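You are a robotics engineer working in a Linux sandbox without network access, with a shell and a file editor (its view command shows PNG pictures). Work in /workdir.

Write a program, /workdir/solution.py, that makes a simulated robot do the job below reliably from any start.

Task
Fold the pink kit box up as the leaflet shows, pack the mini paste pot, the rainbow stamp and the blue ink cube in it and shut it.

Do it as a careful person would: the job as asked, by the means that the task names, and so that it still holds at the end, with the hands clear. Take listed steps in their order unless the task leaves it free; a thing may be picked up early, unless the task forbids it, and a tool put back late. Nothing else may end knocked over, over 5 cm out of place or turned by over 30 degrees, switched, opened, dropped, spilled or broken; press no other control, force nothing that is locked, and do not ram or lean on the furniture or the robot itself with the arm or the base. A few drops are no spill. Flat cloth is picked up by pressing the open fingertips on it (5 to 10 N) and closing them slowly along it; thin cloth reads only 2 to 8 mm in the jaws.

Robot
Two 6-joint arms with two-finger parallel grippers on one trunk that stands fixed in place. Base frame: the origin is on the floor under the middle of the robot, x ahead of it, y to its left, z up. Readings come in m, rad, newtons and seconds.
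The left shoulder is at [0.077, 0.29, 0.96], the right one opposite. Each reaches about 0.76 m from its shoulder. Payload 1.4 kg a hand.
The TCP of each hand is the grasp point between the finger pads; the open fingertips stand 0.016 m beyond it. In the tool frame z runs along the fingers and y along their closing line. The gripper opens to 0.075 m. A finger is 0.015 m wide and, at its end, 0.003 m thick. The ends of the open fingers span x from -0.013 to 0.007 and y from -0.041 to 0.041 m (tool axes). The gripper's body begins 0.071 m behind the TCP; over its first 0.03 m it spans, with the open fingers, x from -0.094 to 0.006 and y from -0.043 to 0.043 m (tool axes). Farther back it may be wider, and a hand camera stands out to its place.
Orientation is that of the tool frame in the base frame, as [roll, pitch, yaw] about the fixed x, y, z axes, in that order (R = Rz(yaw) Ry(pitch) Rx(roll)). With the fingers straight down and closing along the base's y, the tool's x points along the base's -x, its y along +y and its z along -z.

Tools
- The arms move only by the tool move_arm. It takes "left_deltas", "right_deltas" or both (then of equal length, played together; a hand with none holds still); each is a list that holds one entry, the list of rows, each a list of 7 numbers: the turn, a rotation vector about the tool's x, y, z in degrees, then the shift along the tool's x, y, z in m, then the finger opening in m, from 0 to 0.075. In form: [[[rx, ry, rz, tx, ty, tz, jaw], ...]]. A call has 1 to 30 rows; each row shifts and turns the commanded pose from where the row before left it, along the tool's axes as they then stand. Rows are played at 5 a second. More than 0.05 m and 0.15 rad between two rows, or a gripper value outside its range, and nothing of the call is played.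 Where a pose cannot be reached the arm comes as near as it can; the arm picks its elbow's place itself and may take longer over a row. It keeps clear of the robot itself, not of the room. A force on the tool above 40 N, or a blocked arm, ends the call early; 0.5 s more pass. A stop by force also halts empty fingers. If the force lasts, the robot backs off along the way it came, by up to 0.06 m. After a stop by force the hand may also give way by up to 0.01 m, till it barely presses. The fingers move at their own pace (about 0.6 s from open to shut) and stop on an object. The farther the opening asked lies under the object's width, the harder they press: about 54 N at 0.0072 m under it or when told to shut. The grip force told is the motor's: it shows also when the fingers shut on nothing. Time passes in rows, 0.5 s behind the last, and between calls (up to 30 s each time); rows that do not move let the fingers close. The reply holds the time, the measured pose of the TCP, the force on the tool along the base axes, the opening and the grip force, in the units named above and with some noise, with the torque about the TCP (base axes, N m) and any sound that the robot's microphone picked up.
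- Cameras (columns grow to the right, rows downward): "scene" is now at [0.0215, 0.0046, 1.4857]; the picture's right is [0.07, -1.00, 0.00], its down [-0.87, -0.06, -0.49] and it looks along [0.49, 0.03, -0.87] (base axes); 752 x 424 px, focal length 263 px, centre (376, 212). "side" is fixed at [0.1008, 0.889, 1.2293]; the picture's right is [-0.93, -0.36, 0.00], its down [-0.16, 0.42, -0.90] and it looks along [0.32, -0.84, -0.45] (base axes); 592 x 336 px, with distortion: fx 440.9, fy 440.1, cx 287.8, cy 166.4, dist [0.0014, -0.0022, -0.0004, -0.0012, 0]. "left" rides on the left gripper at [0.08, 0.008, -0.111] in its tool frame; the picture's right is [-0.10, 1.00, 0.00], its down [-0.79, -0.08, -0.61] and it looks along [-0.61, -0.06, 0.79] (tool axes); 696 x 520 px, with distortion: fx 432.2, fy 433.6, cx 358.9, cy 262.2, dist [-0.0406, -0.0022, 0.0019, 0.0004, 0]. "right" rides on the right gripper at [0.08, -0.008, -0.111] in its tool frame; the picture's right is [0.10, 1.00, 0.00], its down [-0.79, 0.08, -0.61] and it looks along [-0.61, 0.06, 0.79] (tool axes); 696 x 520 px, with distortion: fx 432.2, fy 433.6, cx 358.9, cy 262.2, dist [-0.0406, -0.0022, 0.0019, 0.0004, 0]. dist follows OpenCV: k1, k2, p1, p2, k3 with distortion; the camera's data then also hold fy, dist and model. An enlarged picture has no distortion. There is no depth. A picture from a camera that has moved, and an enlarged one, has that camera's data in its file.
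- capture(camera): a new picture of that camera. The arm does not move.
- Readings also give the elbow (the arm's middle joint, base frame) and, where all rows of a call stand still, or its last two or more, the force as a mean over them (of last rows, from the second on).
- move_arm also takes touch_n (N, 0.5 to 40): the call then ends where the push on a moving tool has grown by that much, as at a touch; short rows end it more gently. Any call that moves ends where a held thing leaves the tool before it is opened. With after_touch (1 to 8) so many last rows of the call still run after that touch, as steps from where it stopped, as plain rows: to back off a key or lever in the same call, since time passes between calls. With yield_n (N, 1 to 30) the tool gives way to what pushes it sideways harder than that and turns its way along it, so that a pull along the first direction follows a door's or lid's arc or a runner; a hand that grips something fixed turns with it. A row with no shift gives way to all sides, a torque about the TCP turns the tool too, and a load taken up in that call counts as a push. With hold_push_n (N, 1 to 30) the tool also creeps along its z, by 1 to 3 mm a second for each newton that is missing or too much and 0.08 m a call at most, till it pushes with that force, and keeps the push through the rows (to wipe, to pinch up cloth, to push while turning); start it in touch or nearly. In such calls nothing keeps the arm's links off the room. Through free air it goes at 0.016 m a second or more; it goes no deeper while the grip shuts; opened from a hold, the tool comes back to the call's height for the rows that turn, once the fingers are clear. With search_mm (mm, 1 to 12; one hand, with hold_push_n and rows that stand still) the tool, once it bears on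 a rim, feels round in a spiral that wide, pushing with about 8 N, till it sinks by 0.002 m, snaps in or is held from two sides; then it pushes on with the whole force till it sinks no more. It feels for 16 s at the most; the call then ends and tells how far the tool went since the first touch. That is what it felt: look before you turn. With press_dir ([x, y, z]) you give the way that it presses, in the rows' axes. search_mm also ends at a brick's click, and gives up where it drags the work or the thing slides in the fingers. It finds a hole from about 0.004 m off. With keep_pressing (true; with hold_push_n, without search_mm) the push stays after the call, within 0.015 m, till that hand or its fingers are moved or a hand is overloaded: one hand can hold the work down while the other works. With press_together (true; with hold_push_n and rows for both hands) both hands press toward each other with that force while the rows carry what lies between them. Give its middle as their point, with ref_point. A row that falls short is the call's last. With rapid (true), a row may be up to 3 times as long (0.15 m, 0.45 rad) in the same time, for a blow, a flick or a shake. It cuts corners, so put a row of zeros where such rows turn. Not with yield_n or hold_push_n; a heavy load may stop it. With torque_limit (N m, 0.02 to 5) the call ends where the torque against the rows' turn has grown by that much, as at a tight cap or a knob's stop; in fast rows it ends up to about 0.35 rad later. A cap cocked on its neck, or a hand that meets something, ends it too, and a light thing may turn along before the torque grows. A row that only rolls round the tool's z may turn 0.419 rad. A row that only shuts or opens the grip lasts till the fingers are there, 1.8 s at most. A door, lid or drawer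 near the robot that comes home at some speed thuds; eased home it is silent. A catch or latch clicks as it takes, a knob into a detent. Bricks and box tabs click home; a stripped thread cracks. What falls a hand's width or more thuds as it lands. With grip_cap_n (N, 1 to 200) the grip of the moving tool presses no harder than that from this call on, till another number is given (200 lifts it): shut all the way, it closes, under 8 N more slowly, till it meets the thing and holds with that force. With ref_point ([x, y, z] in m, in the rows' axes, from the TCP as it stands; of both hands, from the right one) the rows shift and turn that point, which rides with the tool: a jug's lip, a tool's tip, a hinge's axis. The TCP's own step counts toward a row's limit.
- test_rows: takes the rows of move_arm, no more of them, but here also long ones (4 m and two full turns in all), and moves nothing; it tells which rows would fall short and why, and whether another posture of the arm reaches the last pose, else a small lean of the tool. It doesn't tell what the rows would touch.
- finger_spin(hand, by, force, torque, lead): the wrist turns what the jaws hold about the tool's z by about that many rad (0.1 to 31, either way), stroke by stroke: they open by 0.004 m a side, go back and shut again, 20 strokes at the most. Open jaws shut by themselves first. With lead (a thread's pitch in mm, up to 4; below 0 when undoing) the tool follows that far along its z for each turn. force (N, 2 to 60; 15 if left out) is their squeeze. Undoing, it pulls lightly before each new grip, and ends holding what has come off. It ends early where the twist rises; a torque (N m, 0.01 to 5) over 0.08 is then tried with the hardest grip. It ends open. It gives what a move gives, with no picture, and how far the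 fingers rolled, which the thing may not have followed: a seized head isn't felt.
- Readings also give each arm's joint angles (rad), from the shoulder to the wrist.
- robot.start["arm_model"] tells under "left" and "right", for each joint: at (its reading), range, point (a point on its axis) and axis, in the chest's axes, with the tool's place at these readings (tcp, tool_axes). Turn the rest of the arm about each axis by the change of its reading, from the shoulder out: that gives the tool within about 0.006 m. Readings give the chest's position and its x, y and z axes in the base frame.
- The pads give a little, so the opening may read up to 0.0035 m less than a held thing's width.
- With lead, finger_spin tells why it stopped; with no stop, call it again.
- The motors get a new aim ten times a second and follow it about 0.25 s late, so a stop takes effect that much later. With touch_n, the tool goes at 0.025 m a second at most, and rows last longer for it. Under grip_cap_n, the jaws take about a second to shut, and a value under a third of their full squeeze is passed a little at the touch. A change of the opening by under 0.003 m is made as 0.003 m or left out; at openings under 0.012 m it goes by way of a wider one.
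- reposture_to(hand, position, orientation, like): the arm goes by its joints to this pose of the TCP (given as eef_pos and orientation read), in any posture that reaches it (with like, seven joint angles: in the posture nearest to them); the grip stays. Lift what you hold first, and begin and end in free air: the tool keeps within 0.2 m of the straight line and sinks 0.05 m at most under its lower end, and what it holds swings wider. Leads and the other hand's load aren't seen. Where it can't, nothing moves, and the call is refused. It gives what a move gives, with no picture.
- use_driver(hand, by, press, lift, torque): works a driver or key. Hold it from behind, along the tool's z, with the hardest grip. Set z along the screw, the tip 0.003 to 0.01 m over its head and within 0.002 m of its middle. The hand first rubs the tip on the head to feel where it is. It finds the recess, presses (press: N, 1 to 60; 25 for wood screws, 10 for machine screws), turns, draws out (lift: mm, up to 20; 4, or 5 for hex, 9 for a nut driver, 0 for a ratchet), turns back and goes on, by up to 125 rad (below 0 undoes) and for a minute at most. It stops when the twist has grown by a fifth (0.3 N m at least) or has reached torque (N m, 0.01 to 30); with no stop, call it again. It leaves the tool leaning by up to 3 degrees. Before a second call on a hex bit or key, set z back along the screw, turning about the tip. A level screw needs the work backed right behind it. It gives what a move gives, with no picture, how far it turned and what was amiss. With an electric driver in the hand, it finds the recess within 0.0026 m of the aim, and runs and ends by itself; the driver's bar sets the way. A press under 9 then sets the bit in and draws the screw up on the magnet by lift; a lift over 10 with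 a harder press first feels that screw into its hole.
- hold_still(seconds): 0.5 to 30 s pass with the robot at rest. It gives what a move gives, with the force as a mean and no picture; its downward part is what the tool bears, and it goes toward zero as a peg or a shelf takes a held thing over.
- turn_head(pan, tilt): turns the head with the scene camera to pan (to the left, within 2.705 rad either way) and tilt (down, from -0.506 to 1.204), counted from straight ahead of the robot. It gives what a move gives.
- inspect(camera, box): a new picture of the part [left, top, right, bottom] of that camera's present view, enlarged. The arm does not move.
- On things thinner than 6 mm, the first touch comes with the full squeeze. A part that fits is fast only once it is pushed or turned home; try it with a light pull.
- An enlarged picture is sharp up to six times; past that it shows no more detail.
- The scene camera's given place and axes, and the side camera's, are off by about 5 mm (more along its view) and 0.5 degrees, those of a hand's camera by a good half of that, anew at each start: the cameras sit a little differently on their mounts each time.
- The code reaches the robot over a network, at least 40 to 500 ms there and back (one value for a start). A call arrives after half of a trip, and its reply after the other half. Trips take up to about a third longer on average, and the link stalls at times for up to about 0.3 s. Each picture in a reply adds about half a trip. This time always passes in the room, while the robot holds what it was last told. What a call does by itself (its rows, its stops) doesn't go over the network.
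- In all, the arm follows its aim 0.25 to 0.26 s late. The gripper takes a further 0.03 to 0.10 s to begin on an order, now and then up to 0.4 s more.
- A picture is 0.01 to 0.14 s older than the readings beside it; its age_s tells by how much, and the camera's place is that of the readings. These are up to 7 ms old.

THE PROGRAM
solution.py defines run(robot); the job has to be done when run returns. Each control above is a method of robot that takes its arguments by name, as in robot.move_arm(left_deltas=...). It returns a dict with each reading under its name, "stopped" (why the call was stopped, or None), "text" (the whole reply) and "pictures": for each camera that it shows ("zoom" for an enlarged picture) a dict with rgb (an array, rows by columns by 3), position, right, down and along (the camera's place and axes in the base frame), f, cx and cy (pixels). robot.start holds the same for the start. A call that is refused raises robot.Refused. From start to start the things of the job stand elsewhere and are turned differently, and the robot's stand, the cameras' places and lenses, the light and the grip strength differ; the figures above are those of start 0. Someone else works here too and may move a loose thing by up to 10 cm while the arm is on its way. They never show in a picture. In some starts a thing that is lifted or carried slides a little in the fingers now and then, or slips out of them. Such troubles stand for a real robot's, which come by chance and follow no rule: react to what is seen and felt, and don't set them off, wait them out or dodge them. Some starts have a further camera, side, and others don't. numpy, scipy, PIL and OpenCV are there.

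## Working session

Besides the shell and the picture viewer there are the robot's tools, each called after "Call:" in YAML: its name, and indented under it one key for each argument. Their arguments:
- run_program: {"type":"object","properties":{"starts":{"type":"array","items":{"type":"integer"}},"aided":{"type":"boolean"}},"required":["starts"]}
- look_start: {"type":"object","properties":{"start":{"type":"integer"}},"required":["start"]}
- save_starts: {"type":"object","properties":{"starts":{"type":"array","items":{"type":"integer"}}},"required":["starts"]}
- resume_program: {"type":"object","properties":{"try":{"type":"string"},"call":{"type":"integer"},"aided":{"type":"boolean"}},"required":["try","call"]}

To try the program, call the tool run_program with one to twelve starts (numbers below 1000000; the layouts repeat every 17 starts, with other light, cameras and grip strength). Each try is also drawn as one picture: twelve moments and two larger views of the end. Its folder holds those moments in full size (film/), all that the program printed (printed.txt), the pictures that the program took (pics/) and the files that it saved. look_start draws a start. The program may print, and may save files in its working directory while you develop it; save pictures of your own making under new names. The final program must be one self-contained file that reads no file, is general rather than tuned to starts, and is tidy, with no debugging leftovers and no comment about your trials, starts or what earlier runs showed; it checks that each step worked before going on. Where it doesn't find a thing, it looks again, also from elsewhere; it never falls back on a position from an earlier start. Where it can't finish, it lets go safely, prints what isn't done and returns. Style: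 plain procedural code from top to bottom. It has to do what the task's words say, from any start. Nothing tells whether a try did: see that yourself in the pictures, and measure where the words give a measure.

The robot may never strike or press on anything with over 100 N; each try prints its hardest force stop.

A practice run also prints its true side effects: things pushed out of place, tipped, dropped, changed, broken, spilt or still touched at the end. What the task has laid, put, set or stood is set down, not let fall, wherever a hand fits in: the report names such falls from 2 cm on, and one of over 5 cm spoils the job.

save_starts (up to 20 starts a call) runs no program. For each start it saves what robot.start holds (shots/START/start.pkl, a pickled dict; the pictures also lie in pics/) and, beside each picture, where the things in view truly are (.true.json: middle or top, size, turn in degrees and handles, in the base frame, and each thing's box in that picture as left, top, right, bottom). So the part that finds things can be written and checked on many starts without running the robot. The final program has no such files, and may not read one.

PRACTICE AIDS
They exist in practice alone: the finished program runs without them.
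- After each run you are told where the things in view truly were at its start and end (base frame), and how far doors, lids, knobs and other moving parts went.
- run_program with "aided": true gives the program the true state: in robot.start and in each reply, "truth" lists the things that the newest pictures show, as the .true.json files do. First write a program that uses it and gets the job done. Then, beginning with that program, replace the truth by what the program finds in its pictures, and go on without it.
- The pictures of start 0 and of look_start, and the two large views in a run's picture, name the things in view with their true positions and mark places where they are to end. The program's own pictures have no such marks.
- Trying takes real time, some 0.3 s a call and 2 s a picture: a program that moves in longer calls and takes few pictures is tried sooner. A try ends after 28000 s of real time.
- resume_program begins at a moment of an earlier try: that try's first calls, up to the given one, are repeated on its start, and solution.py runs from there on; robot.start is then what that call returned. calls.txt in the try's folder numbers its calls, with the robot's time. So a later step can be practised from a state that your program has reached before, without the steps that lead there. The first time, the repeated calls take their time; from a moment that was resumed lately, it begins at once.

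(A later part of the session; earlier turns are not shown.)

```bash
cd /workdir && cat dev/core.py dev/ctl.py
```

```text
import numpy as np, cv2, pickle, json, time
from scipy.spatial.transform import Rotation as Ro
from scipy.optimize import least_squares
from scipy.spatial.distance import cdist
np.set_printoptions(precision=4, suppress=True, linewidth=200)
H = ('left', 'right')
S = {}
IDX = [0, 1, 3, 4, 5, 6]
DOWN = np.diag([-1., 1, -1])
X, Y, Z = np.eye(3)
def T(R, p):
    M = np.eye(4); M[:3, :3] = R; M[:3, 3] = p; return M
def inv(M):
    return T(M[:3, :3].T, -M[:3, :3].T @ M[:3, 3])
def tf(M, P):
    return np.asarray(P, float) @ M[:3, :3].T + M[:3, 3]
def rodr(a, t):
    K = np.array([[0, -a[2], a[1]], [a[2], 0, -a[0]], [-a[1], a[0], 0]])
    return np.eye(3) + np.sin(t) * K + (1 - np.cos(t)) * K @ K
def rot(ax, deg):
    return rodr(np.array(ax, float) / np.linalg.norm(ax), np.radians(deg))
def rv(R):
    return cv2.Rodrigues(np.ascontiguousarray(R))[0].ravel()
def Rv(v):
    return cv2.Rodrigues(np.array(v, float))[0]
def pose(r, h):
    return T(Ro.from_euler('xyz', r[h + '_orientation']).as_matrix(), r[h + '_eef_pos'])
def joints(r, h):
    return np.array(r[h + '_joint angles'])[IDX]
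def make_arm(start, h):
    m = start['arm_model'][h]; c = np.array(start['chest position'])
    ax = np.array(m['axis'])[IDX]; ax /= np.linalg.norm(ax, axis=1)[:, None]
    M = T(Ro.from_matrix(np.array(m['tool_axes']).T).as_matrix(), m['tcp'] + c)
    return dict(at=np.array(m['at'])[IDX], rng=np.array(m['range'])[IDX], pt=np.array(m['point'])[IDX] + c, ax=ax, M=M)
def fk(m, q, full=False):
    R = np.eye(3); p = np.zeros(3); P = []; A = []
    for i in range(6):
        P.append(R @ m['pt'][i] + p); A.append(R @ m['ax'][i])
        Ri = rodr(m['ax'][i], q[i] - m['at'][i]); p = p + R @ (m['pt'][i] - Ri @ m['pt'][i]); R = R @ Ri
    M = T(R @ m['M'][:3, :3], R @ m['M'][:3, 3] + p)
    return (M, np.array(P), np.array(A)) if full else M
def ik(m, G, q, n=30):
    q = np.array(q, float)
    for _ in range(n):
        M, P, A = fk(m, q, True)
        e = np.r_[G[:3, 3] - M[:3, 3], 0.2 * rv(G[:3, :3] @ M[:3, :3].T)]
        if np.linalg.norm(e) < 2e-5: break
        J = np.c_[np.cross(A, M[:3, 3] - P), 0.2 * A].T
        d = np.linalg.solve(J.T @ J + 1e-5 * np.eye(6), J.T @ e)
        q = q + d * min(1, 0.5 / np.abs(d).max())
    return q, np.linalg.norm(e)
def margin(m, q):
    return min((q - m['rng'][:, 0]).min(), (m['rng'][:, 1] - q).min())
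def rows(A, B, n, jaw):
    w = rv(A[:3, :3].T @ B[:3, :3]); out = []; P = A
    for i in range(1, n + 1):
        Q = T(A[:3, :3] @ Rv(w * i / n), A[:3, 3] + (B[:3, 3] - A[:3, 3]) * i / n)
        D = inv(P) @ Q; P = Q
        out.append([float(x) for x in (*np.degrees(rv(D[:3, :3])), *D[:3, 3], jaw)])
    return out
def init(robot):
    S['robot'] = robot; S['r'] = robot.start
    S['cmd'] = {h: pose(robot.start, h) for h in H}
    S['jaw'] = {h: robot.start[h + '_finger_gap'] for h in H}
    S['arm'] = {h: make_arm(robot.start, h) for h in H}
def go(step=0.03, turn=0.12, jaw={}, kw={}, **tg):
    n = 1
    for h, B in tg.items():
        A = S['cmd'][h]
        n = max(n, int(np.ceil(np.linalg.norm(B[:3, 3] - A[:3, 3]) / step)), int(np.ceil(np.linalg.norm(rv(A[:3, :3].T @ B[:3, :3])) / turn)))
    S['jaw'].update(jaw)
    rr = {h: rows(S['cmd'][h], B, n, min(0.075, max(0, S['jaw'][h]))) for h, B in tg.items()}
    for i in range(0, n, 30):
        r = S['robot'].move_arm(**{h + '_deltas': [v[i:i + 30]] for h, v in rr.items()}, **kw)
        if r['stopped'] or 'out of reach' in r['text']:
            print('STOPPED', r['stopped'], [l for l in r['text'].split('\n') if 'reach' in l]); break
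    S['cmd'].update(tg); S['r'] = r
    return r
def boxtruth(r):
    t = {a['name']: a for a in r['truth']}; b = t['pink kit box']; a = np.radians(b['yaw'])
    return T(rodr(Z, a), [b['centre'][0], b['centre'][1], 0.738])
# ---- control -----------------------------------------------------------------
BAND = np.radians([0.28, 1.0, 0.75, 0.6, 0.5, 0.45])
TIP = np.array([0.001, 0, 0.016])
PLAY = np.radians([0.15, 0.07, 0.03, 0.07, 0.07, 0.05])
FLEX = np.radians([0, 0.04, 0, 0.3, 0.35, 0])
def flex(m, q):
    M, P, A = fk(m, q, True)
    C = np.array([(P[1] + P[2]) / 2, (P[2] + P[3]) / 2, (P[3] + P[4]) / 2, P[5], tf(M, [-0.04, 0, -0.09])]); W = 9.81 * np.array([1.47, .98, .47, .4, .7])
    g = np.zeros(6)
    for j in (1, 3, 4):
        d = W[j - 1:] @ (C[j - 1:] - P[j]); g[j] = A[j][1] * d[0] - A[j][0] * d[1]
    return FLEX * g
class Trouble(Exception):
    pass
def setup(robot):
    S.update(robot=robot, log=[])
    S['arm'] = {h: make_arm(robot.start, h) for h in H}
    for h in H:
        a = S['arm'][h]
        a.update(nom=dict(a), base=np.eye(4), x=np.zeros(18), cmd=joints(robot.start, h), mount=np.eye(4), up=BAND + PLAY, down=-BAND - PLAY, jaw=min(0.075, robot.start[h + '_finger_gap']), q=joints(robot.start, h))
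    take(robot.start)
    for h in H:
        a = S['arm'][h]; a['aim'] = a['q'].copy()
def take(r):
    S['r'] = r
    for h in H:
        a = S['arm'][h]
        q = ik(a['nom'], pose(r, h), joints(r, h))[0]; a['sag'] = flex(a['nom'], q)
        S['log'].append((h, a['cmd'].copy(), q, np.r_[r[h + '_force'], r[h + '_moment']], r['time_s']))
        a['q'] = q + a['sag'] - PLAY * np.clip(2 * (a['cmd'] - q) / BAND, -1, 1)
def lag(a):
    return a['cmd'] + a['sag'] - a['q']
def here(h):
    a = S['arm'][h]; return fk(a, a['q'])
def aim(h):
    a = S['arm'][h]; return fk(a, a['aim'])
def send(cmds, **kw):
    """cmds: hand -> list of (joint command, jaw)."""
    n = max(len(c) for c in cmds.values())
    cmds = {h: c + [c[-1]] * (n - len(c)) for h, c in cmds.items()}
    out = {h: [] for h in cmds}; last = {h: S['arm'][h]['cmd'] for h in cmds}
    for k in range(n):
        cut = 1
        for h in cmds:
            D = inv(fk(S['arm'][h]['nom'], last[h])) @ fk(S['arm'][h]['nom'], cmds[h][k][0])
            cut = max(cut, int(np.linalg.norm(D[:3, 3]) / 0.047) + 1, int(np.linalg.norm(rv(D[:3, :3])) / 0.14) + 1)
        for h in cmds:
            out[h] += [(last[h] + (cmds[h][k][0] - last[h]) * i / cut, cmds[h][k][1]) for i in range(1, cut + 1)]
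            last[h] = cmds[h][k][0]
    for i in range(0, len(out[h]), 30):
        args = {}
        for h in cmds:
            a = S['arm'][h]; P = fk(a['nom'], a['cmd']); rr = []
            for q, jaw in out[h][i:i + 30]:
                Q = fk(a['nom'], q); rr += rows(P, Q, 1, min(0.075, max(0.0, jaw))); P = Q
            args[h + '_deltas'] = [rr]; a['cmd'] = q; a['jaw'] = jaw
        r = S['robot'].move_arm(**args, **kw); take(r); S['calls'] = S.get('calls', 0) + 1
        if r['stopped'] or 'out of reach' in r['text']:
            for h in cmds:
                a = S['arm'][h]; a['cmd'] = ik(a['nom'], pose(r, h), joints(r, h))[0]; a['aim'] = a['q']; a['push'] = np.zeros(3)
            raise Trouble(str(r['stopped']) + ' ' + ' '.join(l for l in r['text'].split('\n') if 'reach' in l or 'meet' in l))
    return r
STIFF = np.array([75, 75, 75, 11, 10, 8.])
def jac(a, q, at=TIP):
    M, P, A = fk(a, q, True); return np.cross(A, tf(M, at) - P).T
def lead(a, path, push):
    """Joint commands for a joint path, led by the friction lag and by the push to be exerted."""
    mid, half = (a['up'] + a['down']) / 2, (a['up'] - a['down']) / 2; old = a.get('push', np.zeros(3))
    s = a.get('s', np.zeros(6)) if old.any() else np.clip((lag(a) - mid) / half, -1, 1); prev = a['aim'] if old.any() else a['q']; out = []
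    push = np.array(push, float)
    if push.ndim == 1: push = [old + (push - old) * min(1, (k + 1) / min(3, len(path))) for k in range(len(path))]
    for q, F in zip(path, push):
        s = np.clip(s + (q - prev) / (0.12 * half), -1, 1); prev = q
        out.append(np.clip(q - flex(a['nom'], q) + mid + s * half + F @ jac(a, q) / STIFF, a['rng'][:, 0] + 0.004, a['rng'][:, 1] - 0.004))
    a['push'] = np.array(F); a['s'] = s
    return out
def run_joints(paths, jaws={}, learn=False, push={}, **kw):
    cmds = {}
    for h, p in paths.items():
        a = S['arm'][h]; j = np.broadcast_to(jaws.get(h, a['jaw']), len(p))
        cmds[h] = list(zip(lead(a, p, push.get(h, [0, 0, 0])), j)); a['from'] = a['q']; a['aim'] = p[-1]
    r = send(cmds, **kw)
    if learn:
        for h, p in paths.items():
            a = S['arm'][h]; d = p[-1] - (p[-3] if len(p) > 2 else a['from']); e = np.clip(lag(a), -2.5 * BAND, 2.5 * BAND)
            a['up'] = np.where(d > BAND, a['up'] + 0.25 * (e - a['up']), a['up'])
            a['down'] = np.where(d < -BAND, a['down'] + 0.25 * (e - a['down']), a['down'])
            gap = np.maximum(0, BAND - (a['up'] - a['down'])) / 2; a['up'] = a['up'] + gap; a['down'] = a['down'] - gap
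    return r
def between(A, B, t):
    tip = tf(A, TIP) * (1 - t) + tf(B, TIP) * t; R = A[:3, :3] @ Rv(rv(A[:3, :3].T @ B[:3, :3]) * t)
    return T(R, tip - R @ TIP)
def line(step=0.01, turn=5, jaws={}, learn=False, push={}, kw={}, **ways):
    """Straight moves through poses; both hands keep in step from pose to pose."""
    ways = {h: [aim(h)] + (w if isinstance(w, list) else [w]) for h, w in ways.items()}
    n = max(len(w) for w in ways.values()); ways = {h: w + [w[-1]] * (n - len(w)) for h, w in ways.items()}
    paths = {h: [] for h in ways}; q = {h: S['arm'][h]['aim'] for h in ways}
    for k in range(1, n):
        cut = max(max(1, int(np.ceil(np.linalg.norm(tf(w[k], TIP) - tf(w[k - 1], TIP)) / step - 1e-6)), int(np.ceil(np.degrees(np.linalg.norm(rv(w[k][:3, :3].T @ w[k - 1][:3, :3]))) / turn - 1e-6))) for w in ways.values())
        for i in range(1, cut + 1):
            for h, w in ways.items():
                a = S['arm'][h]; q[h], e = ik(a, between(w[k - 1], w[k], i / cut), q[h])
                if e > 1e-3 or margin(a, q[h]) < 0: raise Trouble('%s hand cannot reach %s' % (h, np.degrees(q[h]).round()))
                paths[h].append(q[h])
    return run_joints(paths, jaws, learn, push, **kw)
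def solve(h, G, q=None):
    a = S['arm'][h]
    if q is None:
        d = tf(G, [-0.044, 0, -0.17]) - a['pt'][0]; yaw = np.arctan2(d[1], d[0]) * a['ax'][0][2]
        for roll in (0, 1.5, -1.5):
            q, e = ik(a, G, [yaw, 0.8, 1.8, 0.5, 1.57, roll])
            if e < 1e-4 and margin(a, q) > 0: break
    else: q, e = ik(a, G, q)
    return q, (margin(a, q) if e < 1e-4 else -1)
def swing(jaws={}, **goals):
    paths = {}
    for h, G in goals.items():
        a = S['arm'][h]; q, m = solve(h, G) if np.ndim(G) == 2 else (G, 1)
        if m < 0: raise Trouble('%s hand cannot reach' % h)
        n = int(np.abs(q - a['aim']).max() / 0.08) + 1
        paths[h] = [a['aim'] + (q - a['aim']) * i / n for i in range(1, n + 1)]
    return run_joints(paths, jaws, True)
def miss(h):
    return tf(here(h), TIP) - tf(aim(h), TIP)
def settle(*hands, tol=0.0008, tries=6):
    for _ in range(tries):
        cmds = {}
        for h in hands:
            a = S['arm'][h]
            if np.linalg.norm(miss(h)) < tol: continue
            M, P, A = fk(a, a['q'], True); J = np.cross(A, tf(M, TIP) - P).T
            e = a['aim'] - a['q']; e = e + np.linalg.solve(J.T @ J + 0.003 * np.eye(6), J.T @ (-miss(h) - J @ e))
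            best = None
            for pick in ([0], [1], [2], [3], [4], [0, 1], [0, 2], [0, 3], [1, 4], [2, 4], [3, 4], [1, 2], [1, 3], [2, 3], [0, 1, 2], [0, 1, 3], [0, 2, 3], [1, 2, 4], [1, 3, 4], [2, 3, 4]):
                w = 0.03; d = np.zeros(6); e = a['aim'] - a['q']
                d[pick] = np.linalg.solve(J[:, pick].T @ J[:, pick] + w * w * np.eye(len(pick)), J[:, pick].T @ -miss(h) + w * w * e[pick])
                cost = np.sum((J @ d + miss(h)) ** 2) + w * w * np.sum((d - e) ** 2) + np.sum((np.linalg.norm(J[:, pick], axis=0) * 0.14 * BAND[pick]) ** 2)
                if best is None or cost < best[0]: best = cost, d
            d = best[1]; now = lag(a)
            cmds[h] = [(a['q'] - a['sag'] + d + np.where(d > 0, np.maximum(now, 0.9 * a['up']), np.where(d < 0, np.minimum(now, 0.9 * a['down']), 0.6 * now)), a['jaw'])]
        if not cmds: break
        send(cmds)
def tool(point, way, side, at=TIP):
    """Pose with tool point `at` on `point`, fingers along `way`, tool x as near `side` as may be."""
    z = np.array(way, float) / np.linalg.norm(way); x = np.array(side, float) - z * np.dot(side, z); x /= np.linalg.norm(x)
    R = np.array([x, np.cross(z, x), z]).T
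    return T(R, np.array(point) - R @ at)
def shift(M, d):
    return T(M[:3, :3], M[:3, 3] + d)
def snap(camera):
    r = S['robot'].capture(camera=camera); p = dict(r['pictures'][camera]); p['camera'] = camera; p['truth'] = r.get('truth'); S['calls'] = S.get('calls', 0) + 1
    p['q'] = {h: S['arm'][h]['q'].copy() for h in H}; p['gap'] = {h: S['r'][h + '_finger_gap'] for h in H}
    return p
def nominal_mount(h):
    s = 1 if h == 'left' else -1
    return T(Ro.from_matrix(np.array([[-.0975 * s, .995, 0], [-.787, -.077 * s, -.612], [-.609, -.06 * s, .791]]).T).as_matrix(), [.08, .0075 * s, -.1113])
def eye(p):
    h = p['camera']
    if h not in H: return campose(p)
    a = S['arm'][h]; return fk(a, p['q'][h]) @ nominal_mount(h) @ a['mount']
def hand_balls(jaw):
    t = np.linspace(0, 1, 5)[:, None]; g = jaw / 2; out = []
    for s in (1, -1):
        for x in (0.003, -0.09):
            out.append((1 - t) * [min(x, 0) * 0.03 + max(x, 0), s * g, 0.013, 0.004] + t * [x, s * (g + 0.022), -0.06, 0.004])
        out.append((1 - t) * [-0.085, s * 0.034, -0.08, 0.01] + t * [-0.003, s * 0.034, -0.08, 0.01])
    return np.vstack(out + [(1 - t) * [-0.044, 0, -0.1, 0.029] + t * [-0.044, 0, -0.19, 0.029], [[0.0895, 0, -0.122, 0.018], [0.05, 0, -0.122, 0.012], [0.015, 0, -0.122, 0.014]]])
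TIPS = [0, 5, 15, 20]
def beam_gap(G, jaw):
    b = hand_balls(jaw); P = tf(G, b[:, :3])
    return (np.linalg.norm(np.maximum(0, np.c_[P[:, 0] - 0.15, P[:, 2] - 0.85, 0.798 - P[:, 2]]), axis=1) - b[:, 3]).min() - 0.015
def grip(**jaws):
    return send({h: [(S['arm'][h]['cmd'], j)] for h, j in jaws.items()})
def force(h, at=TIP):
    """Force that the hand exerts, judged by how far the joints lag behind their command."""
    a = S['arm'][h]; t = STIFF * (lag(a) - (a['up'] + a['down']) / 2 - a.get('s', 0) * (a['up'] - a['down']) / 2); w = 1 / (STIFF * BAND)
    return np.linalg.lstsq(jac(a, a['q'], at).T * w[:, None], t * w, rcond=None)[0]
```

```bash
cd /workdir && cat dev/geo.py dev/act.py
```

```text
# ---- geometry of arms, hands and box ------------------------------------------
WRIST = np.array([-0.044, 0, -0.166])
def arm_angles(m, G):
    """Plain geometric angles that put the tool at the poses G, and the arm's joint centres."""
    W = G[..., :3, :3] @ WRIST + G[..., :3, 3]; x, z = G[..., :3, 0], G[..., :3, 2]
    psi = np.arctan2(W[..., 1] - m['pt'][0][1], W[..., 0] - m['pt'][0][0]); o = 0 * psi
    u = np.stack([np.cos(psi), np.sin(psi), o], -1); n = np.cross(Z, u)
    gam = np.arctan2((z * u).sum(-1), z[..., 2]) % (2 * np.pi) - np.pi / 2
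    e = np.cos(gam)[..., None] * u - np.sin(gam)[..., None] * Z; a5 = np.cross(e, n)
    shoulder = np.r_[m['pt'][0][:2], m['pt'][1][2]] + 0.02 * u; J4 = W - 0.0742 * e; d = J4 - shoulder
    L1, L2 = np.linalg.norm(np.diff(m['pt'][1:4], axis=0), axis=1); D = np.linalg.norm(d, axis=-1)
    dip = np.arctan2(-d[..., 2], (d * u).sum(-1))
    al = dip - np.arccos(np.clip((L1 ** 2 + D ** 2 - L2 ** 2) / (2 * L1 * D), -1, 1)); be = dip + np.arccos(np.clip((L2 ** 2 + D ** 2 - L1 ** 2) / (2 * L2 * D), -1, 1))
    elbow = shoulder + L1 * (np.cos(al)[..., None] * u - np.sin(al)[..., None] * Z)
    ang = np.stack([psi, al, be - al, gam - be, np.arcsin(np.clip((z * n).sum(-1), -1, 1)), np.arctan2((x * np.cross(z, a5)).sum(-1), (x * a5).sum(-1))], -1)
    return ang, np.stack([shoulder, elbow, J4, J4 + 0.05 * a5, W + 0.05 * a5, W], -2), np.stack([Z + 0 * u, n, n, n, a5, z], -2)
def quick_ik(h, G):
    """Joint angles for many poses at once, their least distance from a joint limit, and the joint centres."""
    m = S['arm'][h]['nom']
    if 'zero' not in m:
        ang, _, axes = arm_angles(m, m['M']); m['sign'] = np.sign((axes * m['ax']).sum(1)); m['zero'] = m['at'] - m['sign'] * ang
    ang, centres, _ = arm_angles(m, inv(S['arm'][h]['base']) @ G); mid = m['rng'].mean(1)
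    q = (m['sign'] * ang + m['zero'] - S['arm'][h]['x'][:6] - mid + np.pi) % (2 * np.pi) - np.pi + mid
    room = np.minimum(q - m['rng'][:, 0], m['rng'][:, 1] - q); room[..., 2] = np.minimum(room[..., 2], ang[..., 2] - 0.3); room[..., 4] -= 0.15
    return q, room.min(-1), centres
# ---- the box: panels in the flat blank's frame (x across, y toward the lid) ------
CARD = 0.0015
def both(half):
    return half + [(-x, y) for x, y in half[::-1]]
PANELS = {'floor': (None, (0, 0), (0, 1), both([(.081, -.0845), (.081, .0845)])),
          'front wall': ('floor', (0, -.0845), (0, -1), both([(.082, -.1366), (.082, -.0845)])),
          'wall top': ('front wall', (0, -.1366), (0, -1), both([(.079, -.1413), (.079, -.1366)])),
          'inner wall': ('wall top', (0, -.1413), (0, -1), both([(.076, -.1918), (.0788, -.1413)])),
          'back wall': ('floor', (0, .0845), (0, 1), both([(.082, .0845), (.082, .1369)])),
          'lid': ('back wall', (0, .1369), (0, 1), both([(.0775, .1369), (.0775, .299)])),
          'flap': ('lid', (0, .299), (0, 1), both([(.073, .299), (.0615, .3422)]))}
for s, w in ((-1, 'left '), (1, 'right ')):
    for name, parent, at, out, shape in (
            ('side', 'floor', (.081, 0), (s, 0), [(.081, -.0826), (.1332, -.0826), (.1332, .0826), (.081, .0826)]),
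            ('front ear', w + 'side', (.1075, -.0822), (0, -1), [(.0832, -.1418), (.1215, -.1418), (.1318, -.1218), (.1318, -.0822), (.0832, -.0822)]),
            ('back ear', w + 'side', (.1075, .0822), (0, 1), [(.0832, .0822), (.1318, .0822), (.1318, .119), (.1215, .139), (.0832, .139)]),
            ('lid wing', 'lid', (.0775, .218), (s, 0), [(.0775, .141), (.087, .1432), (.0955, .149), (.1045, .161), (.1222, .19), (.1222, .2758), (.0775, .2932)])):
        PANELS[w + name] = (parent, (s * at[0], at[1]), out, [(s * x, y) for x, y in shape][::s])
def turns(axis, deg):
    """Rotation matrices about one axis for an array of angles."""
    K = np.cross(np.eye(3), np.array(axis, float) / np.linalg.norm(axis)); t = np.radians(deg)[..., None, None]
    return np.eye(3) + np.sin(t) * K + (1 - np.cos(t)) * (K @ K)
def poses(R, p, at=(0, 0, 0)):
    """Poses with the rotations R whose own point `at` lies on p."""
    p = p - (R @ np.array(at, float)[..., None])[..., 0]; G = np.zeros(p.shape[:-1] + (4, 4))
    G[..., :3, :3] = R; G[..., :3, 3] = p; G[..., 3, 3] = 1
    return G
def fold(name, deg):
    """The turn of a panel about its crease, in its parent's flat frame."""
    at = np.r_[PANELS[name][1], CARD / 2]
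    return poses(turns(np.cross(np.r_[PANELS[name][2], 0], Z), deg), at, at)
def frames(B, ang):
    F = {'floor': B}
    for name, panel in list(PANELS.items())[1:]:
        F[name] = F[panel[0]] @ fold(name, ang[name])
    return F
def samples(shape):
    c = np.array(shape); pts = [a + (b - a) * t for a, b in zip(c, np.roll(c, 1, 0)) for t in np.arange(0, 1, 0.009 / np.linalg.norm(b - a))]
    pts += [(x, y) for x in np.arange(c[:, 0].min() + 0.01, c[:, 0].max(), 0.013) for y in np.arange(c[:, 1].min() + 0.01, c[:, 1].max(), 0.013)
            if cv2.pointPolygonTest(np.float32(c), (x, y), True) > 0.004]
    return np.c_[pts, np.full(len(pts), CARD / 2)]
DOTS = {name: samples(panel[3]) for name, panel in PANELS.items()}
def cloud(skip=(), B=None, ang={}):
    """Points on the box (with some angles changed, some panels left out) and on the loose things."""
    F = frames(S['B'] if B is None else B, {**S['ang'], **ang}); ring = turns(Z, np.arange(0, 360, 30)) @ X
    return np.vstack([tf(F[n], DOTS[n]) for n in PANELS if n not in skip] +
                     [t['top'] + ring * r - Z * d for n, t in S['things'].items() if n not in skip for r, d in ((0.01, 0), (0.026, 0), (0.026, 0.013))])
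# ---- clearance ---------------------------------------------------------------------
def hand_distance(P, jaw):
    """Distance (never too great) from points in the tool's frame to the gripper."""
    x, y, z = P[..., 0], np.abs(P[..., 1]), P[..., 2]; v = y - jaw / 2
    back = np.minimum(-0.729 * (x + 0.004) + 0.684 * (z - 0.016), -0.353 * (x + 0.05) + 0.936 * (z + 0.033))
    wide = np.linalg.norm(np.maximum(0, [x - 0.006, np.maximum(z - 0.016, -0.071 - z), np.maximum(-v, 0.94 * (v - np.interp(z, [-0.057, -0.013, 0.016], [0.022, 0.006, 0.003])))]), axis=0)
    finger = np.maximum(wide, np.maximum(back, -0.095 - x))
    plate = np.linalg.norm(np.maximum(0, [np.abs(x + 0.044) - 0.05, y - 0.045, np.abs(z + 0.079) - 0.009]), axis=0)
    motor = np.linalg.norm([x + 0.044, y, np.maximum(0, np.abs(z + 0.145) - 0.04)], axis=0) - 0.031
    camera = np.linalg.norm([np.maximum(0, np.abs(x - 0.03) - 0.06), y, z + 0.122], axis=0) - np.interp(x, [0.05, 0.08], [0.016, 0.024])
    return np.minimum(np.minimum(finger, plate), np.minimum(motor, camera))
def hand_gap(G, jaw, P):
    return hand_distance((P - G[..., None, :3, 3]) @ G[..., :3, :3], jaw).min(-1)
def arm_balls(G, centres, jaw):
    """Balls (x, y, z, radius) that cover a hand, then its arm."""
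    b = hand_balls(jaw); out = [np.concatenate([b[:, :3] @ np.swapaxes(G[..., :3, :3], -1, -2) + G[..., None, :3, 3], np.broadcast_to(b[:, 3:], G.shape[:-2] + (len(b), 1))], -1)]
    for i, n, r in ((0, 3, 0.055), (1, 6, 0.042), (2, 1, 0.04), (3, 2, 0.038), (4, 1, 0.036)):
        c = centres[..., i, None, :] + (centres[..., i + 1, None, :] - centres[..., i, None, :]) * (np.arange(1, n + 1) / n)[:, None]
        out.append(np.concatenate([c, np.full(c.shape[:-1] + (1,), r)], -1))
    return np.concatenate(out, -2)
def swept(h, G, jaw):
    return arm_balls(G, quick_ik(h, G)[2], jaw).reshape(-1, 4)
def other(h):
    return 'left' if h == 'right' else 'right'
def room_gap(h, q, G, b):
    """Clearance of an arm's balls from the robot's beam (truly, and as the robot reckons), the table and what stands round the board."""
    r = b[..., 3]; u, v, z = np.moveaxis(tf(inv(S['board']), b[..., :3]), -1, 0)
    off = ((fkb(S['arm'][h]['nom'], q.reshape(-1, 6)).reshape(G.shape) - G) @ [0, 0, -0.07, 1])[..., None, :]
    beam = np.minimum(*[np.linalg.norm(np.maximum(0, [c[..., 0] - 0.15, c[..., 2] - 0.85, 0.798 - c[..., 2]]), axis=0) - r - m for c, m in ((b, 0.004), (b + off, 0.015))])
    leaflet = np.maximum(np.maximum(0.2 + 0.35 * z - u, z - 0.27), np.maximum(v - 0.32, -0.38 - v)) - r
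    tins = np.maximum(np.maximum(0.42 - np.abs(v), z - 0.04), 0.02 - u) - r
    table = np.where(np.isin(np.arange(r.shape[-1]), TIPS), 1, z - r + 0.004)
    return np.minimum.reduce([beam, leaflet, tins, table, v + 0.6 - r]).min(-1)
def ball_gap(a, b):
    return (cdist(a[:, :3], b[:, :3]) - a[:, 3:] - b[:, 3]).min()
def gaps(h, G, balls, jaw, near, rival):
    """Least clearance of a motion from the points `near` (one set, or one for each pose) and from the other arm."""
    sets = near if isinstance(near, list) else [near] * len(G); gap = 1
    for g, b, P in zip(G, balls, sets):
        close = P[np.linalg.norm(P - tf(g, [-0.02, 0, -0.08]), axis=1) < 0.17]
        gap = min(gap, hand_gap(g, jaw, close) if len(close) else 1, (cdist(b[-10:, :3], P[::3]) - b[-10:, 3:]).min())
    return gap, ball_gap(balls.reshape(-1, 4), rival) if len(rival) else 1
def best(h, G, jaw, cost=0, near=None, need=0.004, rival=None, tries=150):
    """Index and score of the best of the motions G (candidates by poses); the score is infinite if none will do."""
    q, room, centres = quick_ik(h, G); room = room.min(1); score = cost + 6 * np.maximum(0, 0.35 - room)
    ok = np.flatnonzero((room > 0.07) & (np.abs(np.diff(q, axis=1)).max((1, 2), initial=0) < 2) & np.isfinite(score))
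    ok = ok[np.argsort(score[ok])[:1500]]; balls = arm_balls(G[ok], centres[ok], jaw); fixed = room_gap(h, q[ok], G[ok], balls).min(1)
    score = score[ok] + 40 * np.maximum(0, 0.015 - fixed) + np.where(fixed < 0.003, np.inf, 0)
    near = cloud() if near is None else near; found = (0, np.inf)
    if rival is None: rival = swept(other(h), aim(other(h)), S['arm'][other(h)]['jaw'])
    for n, i in enumerate(np.argsort(score)):
        if score[i] >= found[1] or (n > tries and found[1] < np.inf): break
        gap, apart = gaps(h, G[ok[i]], balls[i], jaw, near, rival)
        total = score[i] + 100 * max(0, need + 0.008 - gap) + 40 * max(0, 0.05 - apart)
        if gap >= need and apart > 0.022 and total < found[1]: found = (ok[i], total)
    return found
def choose(what, h, G, *args, **kw):
    i, score = best(h, G, *args, **kw)
    if score == np.inf: raise Trouble('the %s hand finds no way to %s' % (h, what))
    note(what, h, '%.2f' % score)
    return i
def grid(*axes):
    return [a.ravel() for a in np.meshgrid(*[np.array(a, float) for a in axes])]
def stances(most, step=12):
    """Rotations of a tool that leans up to `most` degrees from straight down, any way round; and their lean."""
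    a, b, roll = grid(np.arange(-5, 6) * step, np.arange(-5, 6) * step, np.arange(0, 360, 30)); lean = np.hypot(a, b); k = lean <= most
    return Ro.from_rotvec(np.c_[a, b, 0 * a][k], degrees=True).as_matrix() @ turns(Z, roll[k]) @ DOWN, lean[k]
def backed(G, d):
    """The poses drawn back along their fingers."""
    return G @ T(np.eye(3), [0, 0, -d])
def moved(G, d):
    return poses(G[..., :3, :3], G[..., :3, 3] + d)
# ---- moves -----------------------------------------------------------------------------
def posture(h, G):
    a = S['arm'][h]; return ik(a, G, quick_ik(h, G)[0])[0]
def joint_path(qs):
    out = []
    for a, b in zip(qs[:-1], qs[1:]):
        n = int(np.abs(b - a).max() / 0.08) + 1; out += [a + (b - a) * i / n for i in range(1, n + 1)] + [b]
    return np.array(out[:-1])
def travel(h, G, jaw=None, skip=()):
    """Swing through free air to the pose G, by way of higher poses where something stands between."""
    a = S['arm'][h]; A = aim(h); jaw = a['jaw'] if jaw is None else jaw; near = cloud(skip); rival = swept(other(h), aim(other(h)), S['arm'][other(h)]['jaw'])
    def above(M):
        C = np.array([moved(poses(R, M[:3, 3]), [dx, 0, dz] + back * (REST[h][:3, 3] - M[:3, 3])) for dz in (0.05, 0.11, 0.18) for back, dx in ((0, 0), (0.3, 0), (0, 0.05))
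                      for R in (M[:3, :3], M[:3, :3] @ Rv(rv(M[:3, :3].T @ DOWN) / 2))] + [REST[h]])
        q, room, _ = quick_ik(h, C)
        return [[]] + [[v] for v in q[room > 0.07]]
    ways = [np.array([a['aim']] + u + v + [posture(h, G)]) for u in above(A) for v in above(G)]
    length = [np.abs(np.diff(w, axis=0) * [2, 2, 2, 1, 1, 0.5]).max(1).sum() + 0.1 * len(w) for w in ways]; found = (None, np.inf)
    for i in np.argsort(length):
        if length[i] >= found[1]: break
        Q = joint_path(ways[i]); P = fkb(a, Q); balls = arm_balls(P, quick_ik(h, P)[2], jaw)
        fixed = min(room_gap(h, Q, P, balls).min(), balls[:, TIPS, 2].min() - S['board'][2, 3] - 0.004)
        if fixed < 0.002: continue
        gap, apart = gaps(h, P, balls, jaw, near, rival)
        score = length[i] + 200 * max(0, 0.02 - min(gap, apart / 2)) + 50 * max(0, 0.012 - fixed)
        if gap > 0.003 and apart > 0.02 and score < found[1]: found = (Q, score)
    if found[0] is None: raise Trouble('the %s hand finds no free way' % h)
    if jaw < a['jaw'] - 0.003: grip(**{h: jaw})
    run_joints({h: list(found[0])}, {h: jaw}, True)
def leave(h, skip=()):
    """Draw a hand away from the box along the freest straight line."""
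    A = aim(h); jaw = S['arm'][h]['jaw']; near = cloud(skip)
    a, b, d = grid([-0.8, -0.4, 0, 0.4, 0.8], [-0.8, -0.4, 0, 0.4, 0.8], [0.05, 0.08]); way = np.c_[a, b, -np.ones(len(a))] @ A[:3, :3].T
    way = np.vstack([way, way + Z]); way *= np.r_[d, d][:, None] / np.linalg.norm(way, axis=1)[:, None]
    G = moved(A, way[:, None] * np.array([0.15, 0.3, 0.5, 0.75, 1])[:, None]); gap = hand_gap(G, jaw, near[np.linalg.norm(near - A[:3, 3], axis=1) < 0.25])
    cost = (np.maximum(0, [0.004, 0.006, 0.01, 0.015, 0.025] - gap) * [600, 400, 200, 100, 100]).sum(1) + np.where(way[:, 2] < 0, np.inf, 0) + 0.3 * np.tile(np.hypot(a, b), 2)
    line(**{h: G[choose('draw back', h, G, jaw, cost, need=-0.01, near=near), -1]})
def rest(h):
    if np.abs(aim(h) - REST[h]).max() > 0.01: travel(h, REST[h])
REST = {'left': T(DOWN, [0.25, 0.46, 1.0]), 'right': T(DOWN, [0.25, -0.33, 1.0])}
def on_board(P):
    """How far the points lie inside the board's rim."""
    return (BOARD - np.abs(tf(inv(S['board']), P)[..., :2])).min(-1)
BOARD = np.array([0.16, 0.4])
def pin(h, rival, force=18):
    """Hold the box's floor down with shut fingers, clear of the other arm's coming motion."""
    B = S['B']; R, lean = stances(37); x, y, k = grid(np.arange(-2, 3) * 0.025, np.arange(-2, 3) * 0.025, range(len(R))); k = k.astype(int)
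    P = tf(B, np.c_[x, y, 0 * x + CARD]); G = poses(R[k], P + 0.003 * Z, BALL); G = np.stack([moved(G, 0.075 * Z), G], 1)
    apart = cdist(G[:, 1, :3, :3] @ [-0.03, 0, -0.11] + G[:, 1, :3, 3], rival[::3, :3]).min(1) if len(rival) else 1
    cost = lean[k] / 40 + 6 * np.hypot(x, y) + 25 * np.maximum(0, 0.17 - apart) + np.where(on_board(P) < 0.015, np.inf, 0)
    both_ = np.vstack([rival, swept(other(h), aim(other(h)), S['arm'][other(h)]['jaw'])])
    G = G[choose('hold the floor down', h, G, 0, cost, cloud(['floor']), rival=both_)]
    travel(h, G[0], 0); line(**{h: moved(G[1], 0.008 * Z)}, step=0.02); line(**{h: G[1]}, step=0.004)
    line(**{h: [G[1]] * 3}, push={h: -force * Z})
def unpin(h):
    line(**{h: [aim(h)] * 3}); line(**{h: moved(aim(h), 0.075 * Z)}, step=0.02)
BALL = np.array([0.001, 0, 0.0125])
def pinches(name, along, depth, slant):
    """Grips on a panel's faces, in the flat frame: `along` its crease, `depth` from it, fingers at a slant; both ways round."""
    _, at, out, _ = PANELS[name]; out = np.r_[out, 0]; along, depth, slant, flip = grid(along, depth, slant, [0, 180])
    R = turns(Z, slant) @ np.array([np.cross(Z, -out), Z, -out]).T @ turns(Z, flip)
    return poses(R, np.r_[at, CARD / 2] + along[:, None] * np.cross(out, Z) + depth[:, None] * out), along, depth, slant
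def state(B=None, **ang):
    return (S['B'] if B is None else B), {**S['ang'], **{n.replace('_', ' '): v for n, v in ang.items()}}
def panel_path(name, states):
    return np.array([frames(B, ang)[name] for B, ang in states])
def hold_plan(h, name, states, grips, cost, rival=None, skip=()):
    """The best of the grips for taking a panel as it now is and bringing it through the states."""
    states = [state()] + states; G = panel_path(name, states) @ grips[:, None]; G = np.concatenate([backed(G[:, :1], 0.05), G], 1)
    return best(h, G, 0.012, cost, [cloud([name, *skip], B, ang) for B, ang in states[:1] + states], 0.002, rival)
def hold(h, name, states, grips, cost, skip=()):
    """Have a panel in a grip that can bring it through the states; a grip that will not do is changed."""
    if h in S['held']:
        if S['held'][h][0] == name and hold_plan(h, name, states, S['held'][h][1][None], np.zeros(1), skip=skip)[1] < np.inf: return
        let_go(h); look()
    i, score = hold_plan(h, name, states, grips, cost, skip=skip)
    if score == np.inf: raise Trouble('the %s hand finds no grip on the %s' % (h, name))
    note('hold', h, name, score); G = panel_path(name, [state()])[0] @ grips[i]
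    travel(h, backed(G, 0.055), 0.024); line(**{h: backed(G, 0.035)}); settle(h, tol=0.0015); line(**{h: G}, step=0.007); settle(h, tol=0.0015)
    grip(**{h: 0}); took(h, name)
def follow(states, push={}, step=0.012, turn=4):
    """Bring the box through the states with the hands that hold it."""
    ways = {h: [] for h in S['held']}
    for B, ang in states:
        n = int(max(abs(ang[k] - S['ang'][k]) for k in ang) / 8 + np.degrees(np.linalg.norm(rv(B[:3, :3].T @ S['B'][:3, :3]))) / 8) + 1
        mid = [(T(S['B'][:3, :3] @ Rv(rv(S['B'][:3, :3].T @ B[:3, :3]) * t), S['B'][:3, 3] * (1 - t) + B[:3, 3] * t), {k: S['ang'][k] * (1 - t) + ang[k] * t for k in ang}) for t in np.arange(1, n + 1) / n]
        for h, (name, held) in S['held'].items(): ways[h] += list(panel_path(name, mid) @ held)
        S['B'], S['ang'] = B, dict(ang)
    line(step=step, turn=turn, push=push, **ways)
def let_go(h):
    name = S['held'].pop(h)[0]; line(**{h: [aim(h)] * 2}); grip(**{h: 0.024}); leave(h)
FINGERS = np.array([(x, s * np.interp(z, [-0.057, -0.013, 0.016], [0.022, 0.006, 0.003]), z) for z in np.arange(0.016, -0.05, -0.002) for s in (1, -1)
                    for x in (np.interp(z, [0.014, 0.016], [0.006, 0.004]), np.interp(z, [-0.05, -0.033, 0.014, 0.016], [-0.095, -0.05, -0.006, -0.002]))])
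def touches(name, spot, R, states, face=-1):
    """Poses in which shut fingers lie against a panel's outer (or inner) face near `spot`; and how far the finger's shaft holds its tip off."""
    F = panel_path(name, states); spot = np.broadcast_to(spot, (len(R), len(F), 2)); c = np.array(PANELS[name][3]); side = np.roll(c, -1, 0) - c
    at = np.concatenate([spot, np.full(spot.shape[:2] + (1,), CARD / 2 + face * 0.004)], -1)
    G = poses(np.swapaxes(F[:, :3, :3], 1, 2) @ (R if R.ndim == 4 else R[:, None]), at, BALL); P = FINGERS @ np.swapaxes(G[..., :3, :3], -1, -2) + G[..., None, :3, 3]
    n = side[:, ::-1] * [-1, 1] * np.sign(cv2.contourArea(np.float32(c), True)); inside = (P[..., :2] @ n.T >= (c * n).sum(1)).all(-1)
    off = np.where(inside, CARD / 2 - face * (P[..., 2] - CARD / 2), -0.003).max(-1)
    return F @ moved(G, face * off[..., None] * Z), off
```

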